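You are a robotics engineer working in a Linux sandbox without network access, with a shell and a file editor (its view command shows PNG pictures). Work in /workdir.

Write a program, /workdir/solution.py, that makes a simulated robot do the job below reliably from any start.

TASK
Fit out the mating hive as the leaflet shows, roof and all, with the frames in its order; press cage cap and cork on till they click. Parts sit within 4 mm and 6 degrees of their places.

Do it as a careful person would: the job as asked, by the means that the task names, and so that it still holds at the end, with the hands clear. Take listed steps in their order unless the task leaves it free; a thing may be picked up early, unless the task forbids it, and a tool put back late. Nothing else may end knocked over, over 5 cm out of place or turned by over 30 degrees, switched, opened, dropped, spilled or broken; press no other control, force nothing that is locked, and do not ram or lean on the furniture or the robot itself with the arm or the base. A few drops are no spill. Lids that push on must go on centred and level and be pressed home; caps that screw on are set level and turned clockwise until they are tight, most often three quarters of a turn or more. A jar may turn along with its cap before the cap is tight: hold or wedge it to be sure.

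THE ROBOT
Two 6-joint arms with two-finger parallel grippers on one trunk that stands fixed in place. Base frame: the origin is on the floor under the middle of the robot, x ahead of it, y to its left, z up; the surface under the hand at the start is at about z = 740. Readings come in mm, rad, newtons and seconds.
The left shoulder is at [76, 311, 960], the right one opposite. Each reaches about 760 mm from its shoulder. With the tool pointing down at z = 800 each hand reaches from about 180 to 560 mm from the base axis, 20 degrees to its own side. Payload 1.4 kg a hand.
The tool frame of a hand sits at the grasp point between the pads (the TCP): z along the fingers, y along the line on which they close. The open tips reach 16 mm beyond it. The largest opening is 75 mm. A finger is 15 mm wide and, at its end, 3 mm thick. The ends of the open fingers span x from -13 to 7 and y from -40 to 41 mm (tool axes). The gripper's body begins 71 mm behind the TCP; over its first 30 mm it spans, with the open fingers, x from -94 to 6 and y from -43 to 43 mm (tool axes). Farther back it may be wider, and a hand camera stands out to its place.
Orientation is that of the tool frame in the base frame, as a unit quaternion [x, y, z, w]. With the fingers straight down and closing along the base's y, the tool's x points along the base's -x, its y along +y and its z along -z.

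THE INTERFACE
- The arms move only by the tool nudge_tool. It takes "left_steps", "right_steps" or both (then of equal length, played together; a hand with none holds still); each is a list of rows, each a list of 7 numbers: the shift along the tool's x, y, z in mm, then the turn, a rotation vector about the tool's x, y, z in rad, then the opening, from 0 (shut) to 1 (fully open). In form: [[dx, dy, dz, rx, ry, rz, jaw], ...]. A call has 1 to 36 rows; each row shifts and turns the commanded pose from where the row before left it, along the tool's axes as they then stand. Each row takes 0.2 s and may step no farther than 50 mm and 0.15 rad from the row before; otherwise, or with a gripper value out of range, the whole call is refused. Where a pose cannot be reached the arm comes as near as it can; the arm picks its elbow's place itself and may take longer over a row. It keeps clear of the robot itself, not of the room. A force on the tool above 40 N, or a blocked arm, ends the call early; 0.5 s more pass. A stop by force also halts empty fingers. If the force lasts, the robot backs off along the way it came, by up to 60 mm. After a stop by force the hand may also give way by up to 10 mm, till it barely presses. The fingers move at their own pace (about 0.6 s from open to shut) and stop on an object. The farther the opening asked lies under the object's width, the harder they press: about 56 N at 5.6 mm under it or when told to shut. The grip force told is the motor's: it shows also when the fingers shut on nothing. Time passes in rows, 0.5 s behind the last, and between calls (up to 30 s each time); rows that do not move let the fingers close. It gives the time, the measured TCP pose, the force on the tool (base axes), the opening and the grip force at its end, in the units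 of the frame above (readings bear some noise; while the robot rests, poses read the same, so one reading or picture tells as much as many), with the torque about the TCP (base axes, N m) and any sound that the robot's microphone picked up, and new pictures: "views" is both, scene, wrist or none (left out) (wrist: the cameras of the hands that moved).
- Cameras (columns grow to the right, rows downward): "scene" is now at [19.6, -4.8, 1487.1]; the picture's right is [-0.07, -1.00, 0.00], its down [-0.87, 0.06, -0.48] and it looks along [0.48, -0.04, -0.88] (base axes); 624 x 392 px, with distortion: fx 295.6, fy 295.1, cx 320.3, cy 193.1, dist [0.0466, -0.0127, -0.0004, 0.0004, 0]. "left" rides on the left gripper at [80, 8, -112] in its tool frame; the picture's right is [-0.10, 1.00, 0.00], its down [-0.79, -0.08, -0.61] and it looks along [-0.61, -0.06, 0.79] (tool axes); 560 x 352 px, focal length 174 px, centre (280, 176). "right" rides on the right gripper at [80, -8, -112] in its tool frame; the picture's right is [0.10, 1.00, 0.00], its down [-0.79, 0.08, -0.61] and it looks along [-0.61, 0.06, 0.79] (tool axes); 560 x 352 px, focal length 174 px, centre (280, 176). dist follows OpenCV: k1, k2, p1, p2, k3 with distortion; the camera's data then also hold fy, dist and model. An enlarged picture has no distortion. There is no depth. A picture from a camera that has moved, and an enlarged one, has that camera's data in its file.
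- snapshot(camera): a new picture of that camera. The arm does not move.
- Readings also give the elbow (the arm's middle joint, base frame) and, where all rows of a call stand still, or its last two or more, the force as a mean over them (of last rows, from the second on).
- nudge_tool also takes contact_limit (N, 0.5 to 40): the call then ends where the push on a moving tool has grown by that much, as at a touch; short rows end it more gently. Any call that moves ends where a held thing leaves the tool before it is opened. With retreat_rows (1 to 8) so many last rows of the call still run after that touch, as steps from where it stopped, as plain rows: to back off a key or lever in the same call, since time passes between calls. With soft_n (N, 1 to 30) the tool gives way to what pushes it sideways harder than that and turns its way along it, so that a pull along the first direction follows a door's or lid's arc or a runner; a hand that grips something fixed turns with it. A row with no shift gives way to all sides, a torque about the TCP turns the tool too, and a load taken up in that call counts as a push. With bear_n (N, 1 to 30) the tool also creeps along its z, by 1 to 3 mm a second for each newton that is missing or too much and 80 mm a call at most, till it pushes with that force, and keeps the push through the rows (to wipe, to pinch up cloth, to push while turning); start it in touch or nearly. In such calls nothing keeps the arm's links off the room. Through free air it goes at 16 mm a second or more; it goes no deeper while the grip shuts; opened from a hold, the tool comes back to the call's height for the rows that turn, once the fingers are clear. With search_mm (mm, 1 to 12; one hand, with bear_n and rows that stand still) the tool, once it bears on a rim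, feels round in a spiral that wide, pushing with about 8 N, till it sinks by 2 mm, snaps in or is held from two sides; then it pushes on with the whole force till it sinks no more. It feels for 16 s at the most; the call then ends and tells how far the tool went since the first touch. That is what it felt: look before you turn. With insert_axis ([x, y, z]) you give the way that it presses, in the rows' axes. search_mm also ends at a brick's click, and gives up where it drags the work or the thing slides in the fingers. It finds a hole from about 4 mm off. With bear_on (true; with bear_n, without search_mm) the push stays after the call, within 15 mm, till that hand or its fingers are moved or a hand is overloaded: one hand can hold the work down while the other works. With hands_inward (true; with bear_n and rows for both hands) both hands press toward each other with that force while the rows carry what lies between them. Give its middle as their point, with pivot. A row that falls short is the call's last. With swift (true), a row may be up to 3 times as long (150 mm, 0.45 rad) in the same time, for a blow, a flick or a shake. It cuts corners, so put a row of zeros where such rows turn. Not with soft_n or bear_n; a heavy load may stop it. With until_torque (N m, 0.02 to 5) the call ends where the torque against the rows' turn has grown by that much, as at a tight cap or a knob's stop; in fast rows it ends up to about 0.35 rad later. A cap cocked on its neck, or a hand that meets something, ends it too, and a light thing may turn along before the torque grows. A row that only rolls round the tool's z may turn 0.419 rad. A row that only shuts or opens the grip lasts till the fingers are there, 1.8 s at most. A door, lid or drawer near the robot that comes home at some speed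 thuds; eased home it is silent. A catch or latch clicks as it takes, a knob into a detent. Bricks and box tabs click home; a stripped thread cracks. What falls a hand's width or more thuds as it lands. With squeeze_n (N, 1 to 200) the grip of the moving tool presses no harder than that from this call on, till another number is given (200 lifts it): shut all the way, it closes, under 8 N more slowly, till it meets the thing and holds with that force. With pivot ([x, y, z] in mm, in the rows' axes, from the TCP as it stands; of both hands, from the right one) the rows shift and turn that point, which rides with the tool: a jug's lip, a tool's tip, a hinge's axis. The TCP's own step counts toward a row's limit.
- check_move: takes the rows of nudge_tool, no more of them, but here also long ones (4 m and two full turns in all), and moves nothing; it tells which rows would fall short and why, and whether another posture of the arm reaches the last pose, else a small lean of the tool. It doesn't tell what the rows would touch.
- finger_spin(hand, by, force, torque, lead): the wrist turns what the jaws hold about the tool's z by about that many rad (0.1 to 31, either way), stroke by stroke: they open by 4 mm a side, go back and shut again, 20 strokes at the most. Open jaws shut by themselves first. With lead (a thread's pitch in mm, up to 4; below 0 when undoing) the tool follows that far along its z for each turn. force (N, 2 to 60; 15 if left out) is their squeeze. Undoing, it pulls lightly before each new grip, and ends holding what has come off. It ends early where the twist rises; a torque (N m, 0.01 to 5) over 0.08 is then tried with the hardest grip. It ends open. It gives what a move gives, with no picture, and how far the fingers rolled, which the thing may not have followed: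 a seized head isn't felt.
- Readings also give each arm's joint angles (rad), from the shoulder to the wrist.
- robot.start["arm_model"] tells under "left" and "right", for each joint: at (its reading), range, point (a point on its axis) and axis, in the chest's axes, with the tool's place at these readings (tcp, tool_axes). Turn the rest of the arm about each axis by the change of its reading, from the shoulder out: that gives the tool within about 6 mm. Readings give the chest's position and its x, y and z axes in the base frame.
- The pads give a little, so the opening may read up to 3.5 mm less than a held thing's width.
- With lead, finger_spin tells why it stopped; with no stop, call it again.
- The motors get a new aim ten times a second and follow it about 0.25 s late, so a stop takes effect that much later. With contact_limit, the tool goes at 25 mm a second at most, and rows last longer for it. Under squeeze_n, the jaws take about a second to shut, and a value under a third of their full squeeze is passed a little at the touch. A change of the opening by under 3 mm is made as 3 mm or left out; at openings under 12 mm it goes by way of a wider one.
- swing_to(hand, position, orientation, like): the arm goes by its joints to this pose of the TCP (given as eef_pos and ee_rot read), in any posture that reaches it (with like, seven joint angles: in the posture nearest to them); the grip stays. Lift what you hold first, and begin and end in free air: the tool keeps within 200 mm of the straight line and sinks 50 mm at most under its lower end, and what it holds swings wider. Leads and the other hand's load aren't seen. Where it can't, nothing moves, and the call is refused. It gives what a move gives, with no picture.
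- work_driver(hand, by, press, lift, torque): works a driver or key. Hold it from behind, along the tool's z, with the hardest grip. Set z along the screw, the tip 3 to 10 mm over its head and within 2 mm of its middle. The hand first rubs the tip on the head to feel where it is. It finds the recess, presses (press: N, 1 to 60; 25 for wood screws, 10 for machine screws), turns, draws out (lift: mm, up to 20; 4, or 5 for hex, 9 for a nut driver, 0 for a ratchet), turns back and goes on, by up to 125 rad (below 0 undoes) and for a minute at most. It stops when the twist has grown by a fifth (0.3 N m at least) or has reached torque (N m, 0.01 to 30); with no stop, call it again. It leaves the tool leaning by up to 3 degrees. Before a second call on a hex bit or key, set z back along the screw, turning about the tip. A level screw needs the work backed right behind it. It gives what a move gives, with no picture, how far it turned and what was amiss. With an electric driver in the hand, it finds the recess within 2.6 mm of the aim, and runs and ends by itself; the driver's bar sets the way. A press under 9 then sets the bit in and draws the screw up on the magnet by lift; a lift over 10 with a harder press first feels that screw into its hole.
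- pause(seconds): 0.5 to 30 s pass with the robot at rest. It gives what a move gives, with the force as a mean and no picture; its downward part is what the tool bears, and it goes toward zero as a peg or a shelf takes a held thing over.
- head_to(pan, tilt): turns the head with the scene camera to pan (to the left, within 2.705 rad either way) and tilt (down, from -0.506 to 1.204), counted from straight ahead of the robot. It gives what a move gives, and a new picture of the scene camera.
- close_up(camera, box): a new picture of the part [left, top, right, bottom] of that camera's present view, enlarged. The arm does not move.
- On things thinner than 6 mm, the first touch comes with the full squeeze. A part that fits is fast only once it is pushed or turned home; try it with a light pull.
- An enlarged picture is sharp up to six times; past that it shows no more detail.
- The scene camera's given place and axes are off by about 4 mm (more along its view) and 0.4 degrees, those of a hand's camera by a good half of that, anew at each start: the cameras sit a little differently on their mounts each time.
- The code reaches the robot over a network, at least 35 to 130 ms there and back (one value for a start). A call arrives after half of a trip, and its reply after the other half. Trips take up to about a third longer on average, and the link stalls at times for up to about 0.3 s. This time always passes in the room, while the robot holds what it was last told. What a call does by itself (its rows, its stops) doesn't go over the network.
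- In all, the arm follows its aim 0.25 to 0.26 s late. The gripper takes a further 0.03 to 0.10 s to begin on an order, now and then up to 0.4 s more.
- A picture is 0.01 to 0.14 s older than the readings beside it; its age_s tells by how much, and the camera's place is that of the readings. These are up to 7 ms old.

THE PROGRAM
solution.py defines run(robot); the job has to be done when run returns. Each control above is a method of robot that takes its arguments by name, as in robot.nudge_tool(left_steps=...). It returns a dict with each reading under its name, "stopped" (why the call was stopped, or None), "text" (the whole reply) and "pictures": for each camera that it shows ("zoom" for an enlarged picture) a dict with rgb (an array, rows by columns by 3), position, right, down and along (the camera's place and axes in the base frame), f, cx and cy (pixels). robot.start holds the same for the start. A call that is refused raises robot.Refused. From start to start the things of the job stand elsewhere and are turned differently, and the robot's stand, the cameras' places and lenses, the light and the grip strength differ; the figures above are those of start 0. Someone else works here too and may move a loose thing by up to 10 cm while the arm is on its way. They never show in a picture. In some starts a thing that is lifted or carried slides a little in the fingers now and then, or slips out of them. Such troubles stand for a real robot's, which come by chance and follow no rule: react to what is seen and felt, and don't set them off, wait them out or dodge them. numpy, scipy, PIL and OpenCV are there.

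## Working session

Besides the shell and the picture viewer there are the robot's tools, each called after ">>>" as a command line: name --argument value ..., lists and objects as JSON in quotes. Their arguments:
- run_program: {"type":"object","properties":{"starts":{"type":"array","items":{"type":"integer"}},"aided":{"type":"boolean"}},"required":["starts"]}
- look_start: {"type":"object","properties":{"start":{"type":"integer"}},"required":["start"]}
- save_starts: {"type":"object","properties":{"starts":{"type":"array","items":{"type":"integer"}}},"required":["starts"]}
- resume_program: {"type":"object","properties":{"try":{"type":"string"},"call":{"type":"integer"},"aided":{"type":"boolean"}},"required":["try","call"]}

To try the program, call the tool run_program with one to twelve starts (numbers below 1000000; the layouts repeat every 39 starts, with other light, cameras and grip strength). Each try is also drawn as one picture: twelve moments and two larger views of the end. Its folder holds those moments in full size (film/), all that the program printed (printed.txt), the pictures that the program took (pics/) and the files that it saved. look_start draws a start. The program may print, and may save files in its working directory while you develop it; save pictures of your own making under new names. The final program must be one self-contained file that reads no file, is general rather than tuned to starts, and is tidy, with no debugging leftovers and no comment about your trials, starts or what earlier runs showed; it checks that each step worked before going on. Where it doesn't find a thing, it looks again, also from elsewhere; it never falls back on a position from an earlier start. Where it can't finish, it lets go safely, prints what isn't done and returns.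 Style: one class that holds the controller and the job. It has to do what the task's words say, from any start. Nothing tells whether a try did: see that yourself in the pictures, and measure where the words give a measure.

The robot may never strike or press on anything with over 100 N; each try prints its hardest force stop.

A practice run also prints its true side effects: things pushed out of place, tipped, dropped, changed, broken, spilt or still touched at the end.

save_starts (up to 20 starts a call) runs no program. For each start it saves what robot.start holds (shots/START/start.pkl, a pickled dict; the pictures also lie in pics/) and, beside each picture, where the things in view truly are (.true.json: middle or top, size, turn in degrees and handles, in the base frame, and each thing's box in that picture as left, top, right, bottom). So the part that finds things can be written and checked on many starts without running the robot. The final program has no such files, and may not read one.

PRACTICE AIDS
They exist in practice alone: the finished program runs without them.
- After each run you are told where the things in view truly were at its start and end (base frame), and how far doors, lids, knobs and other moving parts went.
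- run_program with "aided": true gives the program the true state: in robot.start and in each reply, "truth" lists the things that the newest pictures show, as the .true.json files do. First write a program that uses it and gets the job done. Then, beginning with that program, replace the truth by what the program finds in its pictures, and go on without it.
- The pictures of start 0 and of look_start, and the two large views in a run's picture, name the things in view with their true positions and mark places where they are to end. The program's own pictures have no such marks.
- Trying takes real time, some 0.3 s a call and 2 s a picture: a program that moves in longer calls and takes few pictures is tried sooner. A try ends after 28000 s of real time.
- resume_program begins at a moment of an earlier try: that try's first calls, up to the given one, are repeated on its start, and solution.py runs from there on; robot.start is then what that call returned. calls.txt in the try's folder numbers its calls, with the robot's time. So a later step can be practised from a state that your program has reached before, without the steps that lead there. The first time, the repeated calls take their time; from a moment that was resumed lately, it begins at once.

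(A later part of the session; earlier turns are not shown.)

```bash
cd /workdir && grep -n "^def \|^[A-Z_, ]* = " src/50_find.py; sed -n '/^def visible/,$p' src/50_find.py; cat tools/rp.py; cat tools/ed.py; cat /tmp/m.txt | cut -c1-330
```

```text
3:TABLE_AREA, FAR_SIDE = ((520, 0), (350, 620)), ((900, 0), (220, 400))  # the middle and half the size of where things lie
4:TABLE_HALF = np.array([363, 658, 0])
5:HANGING = TABLE + 10  # the foot of what hangs in the rack
6:FAIR, SURE = 0.3, 0.52  # credits of a find
9:def colour_odds(tone, paint, side):
19:def faces(view, bodies, thing, count):
31:def balanced(values, groups):
38:def proof(views, bodies, thing):
58:def uncovered(view, known, above):
74:def resized(view, factor):
80:def evened(view, known):
92:def unexpected(view, known):
101:def heights_at(places, known):
107:def landing_heights(kind, known, near, reach):
123:def clues(view, known, top, spots, fallen):
136:def candidates(view, known, kind, rests, near, reach, fallen):
200:def fits_in(kind, at, known, overlap):
207:def pattern(kind, rest, azimuth, elevation):
218:def mismatch(kind, first, second):
224:def on_table(thing, shift, turn):
229:def in_the_air(thing, shift, turn):
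234:def tried(views, known, kind, at, play, turn):
242:def search(views, known, kind, rests, near, reach, fallen=False):
257:def best_of(finds):
261:def credit(shown):
265:def find(views, known, kind):
279:def find_table(view):
292:def visible(view, bodies, points):
297:def sharpness(view, bodies, points):
302:def choose_viewpoint(arm, points, needs, obstacles, dice):
def visible(view, bodies, points):
    offsets = points - view.at[:3, 3]
    return in_sight(view, points) & (cast(view.at[:3, 3], unit(offsets), bodies)[0] > np.linalg.norm(offsets, axis=1) - 1)


def sharpness(view, bodies, points):
    """How well (0 to 1) a view would show small things at some points."""
    return visible(view, bodies, points) * (1.3 * view.f / np.linalg.norm(points - view.at[:3, 3], axis=1)).clip(max=1)


def choose_viewpoint(arm, points, needs, obstacles, dice):
    """The tool pose from which a hand's camera shows the neediest points best, and its merit."""
    tips = dice.uniform((220, -600, 850), (660, 600, 1020), (4000, 3))
    azimuths = np.arctan2(*(tips - shoulder(arm.hand)).T[1::-1])
    tools = (pose(tips) @ spin(Z, azimuths) @ spin(Y, np.pi - dice.uniform(-0.3, 0.8, len(tips)))
             @ spin(Z, dice.uniform(-1.6, 1.6, len(tips))))
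    tools = tools[solve(arm.hand, tools)[1] > 0.25][:600]
    hands = carry_balls(tools, hand_balls(arm.hand, arm.opening))
    balls = np.concatenate([hands, arm_balls(arm.hand, solve(arm.hand, tools)[0])[:, 3:]], 1)
    clear = np.flatnonzero((gaps(balls, obstacles, 50.0).min(1) > 45) & (off_robot(balls) > 25))
    views = [Record(**{**vars(arm.lens), "at": tools[k] @ arm.mount, "blind": hands[k, :2 * len(FINGER)]}) for k in clear]
    likely = np.argsort([-needs @ sharpness(view, [], points) for view in views])[:60]
    merit, best = max((needs @ sharpness(views[k], obstacles, points), k) for k in likely)
    return Record(arm=arm, tool=tools[clear[best]], merit=merit)
"replay of recorded looks with the present code"
from lk import *
KIND={'hive box':'box','mouse guard':'guard','frame feeder':'feeder','feeder float':'float','queen cage':'cage','cage cap':'cap','feed cork':'cork','hive roof':'roof','frame rack':'rack'}
class Replay(HiveFitter):
    def __init__(s,run,L):
        super().__init__(Fake); S=L['pre']; s.things=things_of(S); s.ground,s.clicked,s.head=S['ground'],set(S['clicked']),S['head']
        for h,a in S['arms'].items(): vars(s.arms[h]).update({**a,'lens':s.arms[h].lens,'held':a['held'] and s.things[a['held']]})
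        s.pics=[pic_of(run,L['n']-len(L['views'])+1+k) for k in range(len(L['views']))]; s.L=L
    def order(s,control,camera,**k): p=s.pics[camera=='scene']; return {'pictures':{'zoom':p,camera:p}}
    def go(s,**k):
        L=s.L; T=s.things
        return s.look(s.arms[L['hand']],None,len(s.pics)>1,unsure=T.get(L['unsure']),loose=bool(L['loose']),guesses=L['guesses'])
def true_of(L,th):
    c=[t for t in L['truth'] or [] if KIND.get(t['name'],t['name'])==th.kind]
    return min(c,key=lambda t:np.linalg.norm(t['centre']-middle_of(th))) if c else None
def rel_err(m,L,a,b):
    ta,tb=true_of(L,a),true_of(L,b)
    if ta and tb: return (middle_of(a)-ta['centre'])-(middle_of(b)-tb['centre']),np.arccos(a.at[2,2].clip(-1,1))/DEG-ta['tilt']
if __name__=='__main__':
    hive.SWELLING=float(os.environ.get('SW',hive.SWELLING)); kinds=sys.argv[1].split(','); E={}
    for run in sys.argv[2:]:
        for n,L in looks(run).items():
            held=L['hand'] and L['pre']['arms'][L['hand']]['held']
            if not held or not L['unsure'] or not any(k in held for k in kinds): continue
            m=Replay(run,L); r=m.go(); a,b=m.things[held],m.things[L['unsure']]; e=rel_err(m,L,a,b)
            if e is None: continue
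            E.setdefault((run,a.kind),[]).append(np.r_[e[0],e[1],support(r,a),support(r,b)])
            if os.environ.get('V'): print(run,n,held,e[0].round(1),'%.0f'%e[1],'%.2f %.2f'%(support(r,a),support(r,b)))
    for k,v in E.items():
        v=np.array(v); print(k,len(v),'mean',v[:,:4].mean(0).round(1),'rms xy %.1f z %.1f tilt %.1f'%(np.sqrt((v[:,:2]**2).sum(1).mean()),np.sqrt((v[:,2]**2).mean()),np.sqrt((v[:,3]**2).mean())),'sup',v[:,4:].mean(0).round(2))
def sub(p,a,b,n=1):
    p='/workdir/src/'+p if '/' not in p else p; s=open(p).read(); assert s.count(a)>=1,(p,a[:60]); open(p,'w').write(s.replace(a,b) if n==0 else s.replace(a,b,n))
def cut(p,a,b,new):
    p='/workdir/src/'+p if '/' not in p else p; s=open(p).read(); i=s.index(a); j=s.index(b,i) if b else len(s); open(p,'w').write(s[:i]+new+s[j:])
0 105s sim269 looks28 stop(cork,r2) draw(landi,l80,-0) shove(guard,l60,33) drag(box) stop(feede,l3) draw(landi,l100,0) stop(landi,l4) lan:l13 drag(box) FAIL(no hand can bring the guard to its place)
1 144s sim267 looks31 stop(float,l4) drag(box) draw(landi,r100,0) drag(box) stop(cap,r9) HIT(box -12) stop(landi,r10) stop(landi,r5) lan:r8 drag(box) FAIL(no hand can bring the guard to its place)
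2 124s sim904 looks97 stop(cork,r4) draw(guard,l20,0) stop(float,l4) drag(box) shove(guard,l40,15) drag(box) stop(landi,l2) lan:l12 shove(guard,l60,-34) shove(guard,l40,-18) stop(guard,l5) gua:l8 gua:r2 fou:l12 bro:l13 sec:l10 hon:l12 fee:l14 flo:l8 cro:r2 stop(cage,l16) cag:l4 cor:r3 cap:r11 draw(roof,r60,0) roo:r4
3 52s sim808 looks86 stop(float,l5) stop(cap,r4) drag(box) stop(landi,l8) lan:r5 draw(guard,l20,-0) stop(feede,l1) gua:l5 gua:r3 fou:l6 bro:l6 sec:l6 hon:l7 fee:l3 flo:l3 cro:r3 cag:l7 stop(cork,r3) cor:l5 cap:r5 roo:r3
4 142s sim307 looks32 stop(feede,r2) stop(cap,r3) stop(cork,l2) stop(cage,l7) stop(cage,r2) shove(guard,l40,13) shove(guard,l20,2) shove(guard,l20,3) drag(box) drag(box) FAIL(no hand can bring the landing board to its place)
5 228s sim504 looks55 stop(feede,r1) shove(guard,l60,-38) draw(guard,l80,0) shove(guard,l40,-15) stop(float,l3) drag(box) drag(box) stop(landi,l10) stop(landi,l5) lan:l11 draw(guard,l80,-0) shove(guard,l60,-32) draw(guard,l20,0) shove(guard,l40,-18) draw(guard,l20,0) draw(guard,l20,-0) draw(guard,l40,0) draw(guard,l20,0) drag(bo
6 167s sim1237 looks132 stop(float,l3) draw(landi,l40,-0) drag(box) stop(feede,l2) stop(feede,r2) drag(box) stop(guard,r13) stop(guard,r11) stop(guard,r11) drag(box) draw(landi,l80,-0) draw(landi,l20,-0) draw(landi,l40,-0) draw(landi,l40,-0) draw(landi,l40,-0) draw(landi,l40,-0) draw(landi,l20,-0) draw(landi,l20,-0) draw(landi,l
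7 79s sim948 looks103 stop(float,l2) draw(landi,l40,-0) stop(cage,l9) shove(guard,l40,12) draw(guard,l80,0) draw(guard,l120,0) drag(box) drag(box) stop(landi,l5) lan:l14 shove(guard,l60,34) stop(guard,l14) gua:l9 gua:r2 fou:l7 bro:l7 sec:l7 hon:l7 fee:l7 flo:l8 stop(crown,r1) cro:r1 cag:l6 stop(cork,r4) cor:r3 cap:r5 draw(roof,r
8 85s sim899 looks92 draw(landi,l100,-0) drag(box) stop(feede,l3) draw(landi,l120,0) draw(landi,l40,0) stop(landi,l9) lan:l14 gua:l11 gua:r3 fou:l12 bro:r10 stop(secon,l2) sec:r5 hon:r13 stop(feede,l4) fee:r6 stop(float,r9) flo:r6 cro:r4 cag:l10 cor:r8 cap:r6 draw(roof,r60,-0) roo:r7
9 28s sim715 looks75 stop(float,l8) stop(cork,r16) HIT(box -3) drag(box) drag(box) lan:l6 gua:l7 gua:l4 fou:l4 bro:l3 sec:l2 hon:l3 fee:l3 flo:l3 cro:r3 cag:l4 cor:r6 cap:r6 roo:r3
10 66s sim155 looks18 stop(cap,r3) HIT(box -2) stop(landi,r4) drag(box) drag(box) lan:r3 FAIL(no hand can bring the guard to its place)
11 30s sim529 looks55 stop(float,l20) drag(box) stop(landi,r3) lan:r2 gua:l6 gua:r2 fou:l3 bro:l3 sec:l3 hon:l4 fee:l5 flo:l4 cro:r4 FAIL(no hand can bring the cage to its place)
12 34s sim180 looks22 stop(float,r4) stop(cap,r3) drag(box) stop(cage,r12) drag(box) FAIL(the left arm finds no way)
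13 72s sim255 looks27 stop(cork,l4) HIT(box -4) shove(guard,l40,22) shove(guard,l20,7) stop(cork,l2) shove(guard,l80,30) drag(box) stop(landi,l13) lan:r4 shove(guard,l20,8) FAIL(no hand can bring the guard to its place)
14 23s sim183 looks19 stop(cork,r1) drag(box) stop(landi,l7) stop(landi,r4) FAIL(the right arm finds no way)
15 90s sim927 looks102 stop(feede,l1) stop(float,l3) shove(guard,l20,6) draw(guard,l60,0) stop(feede,l1) stop(feede,l1) shove(guard,l20,5) drag(box) lan:r10 shove(guard,l20,3) shove(guard,l20,3) shove(guard,l20,5) draw(guard,l80,0) shove(guard,l40,19) shove(guard,l40,25) stop(guard,l9) gua:l5 gua:r1 fou:l4 bro:l3 sec:l3 hon:l3 f
16 78s sim176 looks20 stop(feede,l3) stop(float,r6) stop(float,r5) drag(box) draw(cage,r60,-0) drag(box) FAIL(no hand can bring the landing board to its place)
17 44s sim846 looks87 draw(landi,l20,-0) drag(box) drag(box) draw(landi,l60,0) draw(landi,l60,0) stop(cork,r4) stop(landi,l12) HIT(brood frame -1) lan:l11 gua:l8 gua:r1 fou:l7 bro:l7 sec:l7 hon:l7 stop(feede,r17) fee:r7 flo:r7 cro:r2 cag:l8 cor:r3 cap:r7 draw(roof,r60,0) roo:r4
18 83s sim915 looks94 stop(float,r3) stop(cork,l1) draw(landi,l20,-0) drag(box) draw(landi,l100,0) draw(landi,l60,0) draw(landi,l100,0) draw(landi,l80,0) draw(landi,l100,0) stop(cap,r4) stop(landi,r14) lan:r7 gua:l8 gua:r2 fou:l7 bro:l7 sec:l7 hon:l7 fee:l6 flo:r5 cro:r6 cag:l6 cor:l8 cap:r6 draw(roof,r60,-0) roo:r4
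19 134s sim311 looks36 stop(float,l4) draw(guard,l80,-0) stop(cork,r2) stop(float,l2) stop(landi,l7) drag(box) drag(box) stop(feede,l1) stop(landi,l7) FAIL(the left arm finds no way)
20 28s sim758 looks82 stop(float,r3) stop(cork,l6) HIT(box -3) shove(guard,l60,24) drag(box) stop(landi,l2) lan:l5 stop(guard,l12) gua:l5 gua:l4 fou:l4 bro:l3 sec:l3 hon:l4 fee:l4 flo:r8 cro:r4 cag:l4 cor:l3 cap:l5 roo:r3
21 37s sim275 looks28 stop(float,l2) stop(cork,r2) shove(guard,l60,-17) drag(box) stop(landi,l16) stop(landi,l4) lan:l13 drag(box) FAIL(no hand can bring the guard to its place)
22 41s sim784 looks84 stop(float,l3) draw(guard,l100,0) drag(box) stop(landi,l4) stop(landi,l4) lan:l13 stop(guard,l19) gua:l9 gua:l12 fou:l4 bro:l4 sec:l4 hon:l4 fee:l4 flo:l4 cro:r2 cag:l4 cor:r12 cap:r7 draw(roof,r40,-0) roo:r4
23 42s sim733 looks78 stop(float,r4) stop(cap,l3) shove(guard,l100,65) drag(box) lan:l7 stop(guard,l8) gua:l4 gua:l6 fou:l3 bro:l3 sec:l5 hon:l5 fee:l5 flo:r6 cro:r10 cag:l5 cor:l5 cap:l5 roo:r6
24 16s sim791 looks80 stop(cap,l4) HIT(box -3) drag(box) stop(landi,l9) stop(landi,r2) lan:r4 gua:l7 gua:r2 fou:l5 bro:l4 sec:l4 hon:l4 fee:l5 flo:r8 cro:r2 stop(cage,l14) cag:r3 cor:r8 cap:l5 roo:r5
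25 23s sim725 looks72 stop(feede,l1) drag(box) stop(float,l2) lan:l15 gua:l19 gua:r1 fou:l13 bro:l12 sec:l12 hon:l12 fee:l7 flo:l8 cro:r3 cag:l7 cor:r7 cap:l9 roo:r3
26 26s sim708 looks74 stop(float,r2) shove(guard,l60,-32) drag(box) stop(landi,r8) lan:r6 gua:l6 gua:r2 fou:l5 bro:l4 sec:l3 hon:l5 fee:l4 flo:r4 cro:r2 cag:l12 cor:l7 cap:r5 roo:r3
27 65s sim887 looks98 stop(cap,r3) draw(guard,l120,-0) shove(guard,l60,-33) draw(guard,l100,0) drag(box) draw(landi,l40,0) draw(landi,l20,-0) stop(float,l3) stop(landi,l10) stop(landi,l2) lan:l13 shove(guard,l60,-41) gua:l13 gua:r2 fou:l7 bro:l7 sec:l7 hon:l7 fee:l7 flo:l9 cro:r3 cag:l7 cor:r5 stop(cap,r3) cap:r7 shove(roof,r100
28 124s sim364 looks38 stop(float,l2) stop(cap,r3) stop(cork,r2) draw(landi,l20,-0) drag(box) draw(guard,l60,0) draw(guard,l20,0) draw(landi,l100,-0) stop(landi,l7) lan:l12 draw(guard,l60,0) shove(guard,l60,-38) drag(box) FAIL(no hand can bring the guard to its place)
29 17s sim754 looks80 stop(float,r4) drag(box) stop(landi,l7) stop(landi,l4) lan:r7 gua:l8 gua:r1 fou:l7 bro:l10 sec:l7 hon:l8 fee:l11 flo:r3 cro:r2 stop(cage,l3) cag:l6 cor:r3 cap:r8 roo:r3
30 93s sim921 looks102 stop(cork,l2) draw(guard,l40,0) stop(landi,l4) shove(guard,l60,21) shove(guard,l60,37) drag(box) stop(cap,r3) stop(float,r2) stop(landi,l4) lan:l7 shove(guard,l100,26) draw(guard,l20,0) draw(guard,l80,0) stop(guard,l7) gua:l4 gua:l6 fou:l5 bro:l4 sec:l4 hon:l5 fee:l6 flo:l8 cro:r6 cag:l19 cor:l3 cap:r6 dra
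31 27s sim902 looks96 stop(float,r11) stop(cap,r3) stop(cork,r4) drag(box) stop(landi,l2) lan:l10 gua:l9 gua:r4 stop(found,l2) fou:l7 stop(brood,l2) bro:r6 stop(secon,l2) sec:r5 stop(honey,l2) hon:r4 fee:l9 flo:r3 cro:r4 cag:l4 cor:r3 cap:r5 roo:r2
32 25s sim846 looks91 stop(landi,l2) stop(cork,l1) drag(box) drag(box) stop(landi,l5) stop(landi,r2) lan:r2 stop(guard,l5) gua:l5 gua:r1 fou:l13 bro:l12 sec:l12 stop(honey,l4) hon:l4 fee:l10 flo:r5 cro:r1 cag:l9 cor:l3 cap:r5 roo:r3
33 31s sim840 looks85 stop(float,l7) drag(box) drag(box) stop(landi,l5) lan:r9 draw(guard,l60,-0) stop(guard,l10) gua:l4 gua:r1 fou:l4 bro:l3 sec:l6 hon:l4 fee:l3 flo:l4 cro:r5 cag:l4 stop(cork,r8) cor:l5 cap:l13 roo:r3
34 38s sim841 looks90 stop(float,r2) stop(cork,l2) shove(guard,l80,53) stop(cage,l12) drag(box) stop(landi,l14) stop(landi,r2) lan:r2 stop(guard,l7) gua:l6 gua:r2 fou:l5 bro:l3 sec:l4 hon:l5 fee:l6 flo:r4 cro:r1 cag:l4 cor:l3 cap:r10 roo:r5
35 24s sim698 looks76 stop(float,r3) drag(box) stop(landi,l2) lan:l12 stop(guard,l11) gua:l8 gua:l13 fou:l4 bro:l4 sec:l3 hon:l3 fee:l3 flo:r4 cro:r1 cag:l7 cor:r3 cap:r8 roo:r10
36 113s sim663 looks71 stop(float,r2) stop(cage,l8) drag(box) draw(landi,l40,0) shove(landi,l100,8) draw(landi,r60,-0) stop(landi,r4) lan:r5 stop(cork,r2) drag(box) gua:l16 stop(guard,r11) gua:r11 stop(guard,r11) gua:r11 stop(guard,r11) gua:r11 stop(guard,r11) gua:r11 drag(box) FAIL(no hand can bring the guard to its place)
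37 123s sim874 looks96 stop(cork,l2) stop(landi,l2) draw(guard,l20,-0) stop(float,r2) stop(cap,l3) stop(cage,l4) shove(guard,l60,-18) drag(box) lan:l4 stop(guard,l3) gua:l8 gua:l3 stop(found,l2) fou:r7 bro:l9 sec:l4 hon:l4 fee:l5 flo:r4 cro:r1 cag:l4 cor:l5 cap:l5 roo:r2
38 134s sim525 looks53 stop(cork,r2) draw(landi,l80,0) draw(guard,l60,0) draw(landi,l40,0) drag(box) draw(landi,l80,0) draw(landi,l80,0) draw(landi,l60,0) draw(landi,l60,0) draw(landi,l60,0) draw(landi,l60,0) draw(landi,l80,0) draw(landi,l80,0) draw(landi,l60,0) draw(landi,l60,0) draw(landi,l80,0) draw(landi,l80,0) draw(landi,l8
```

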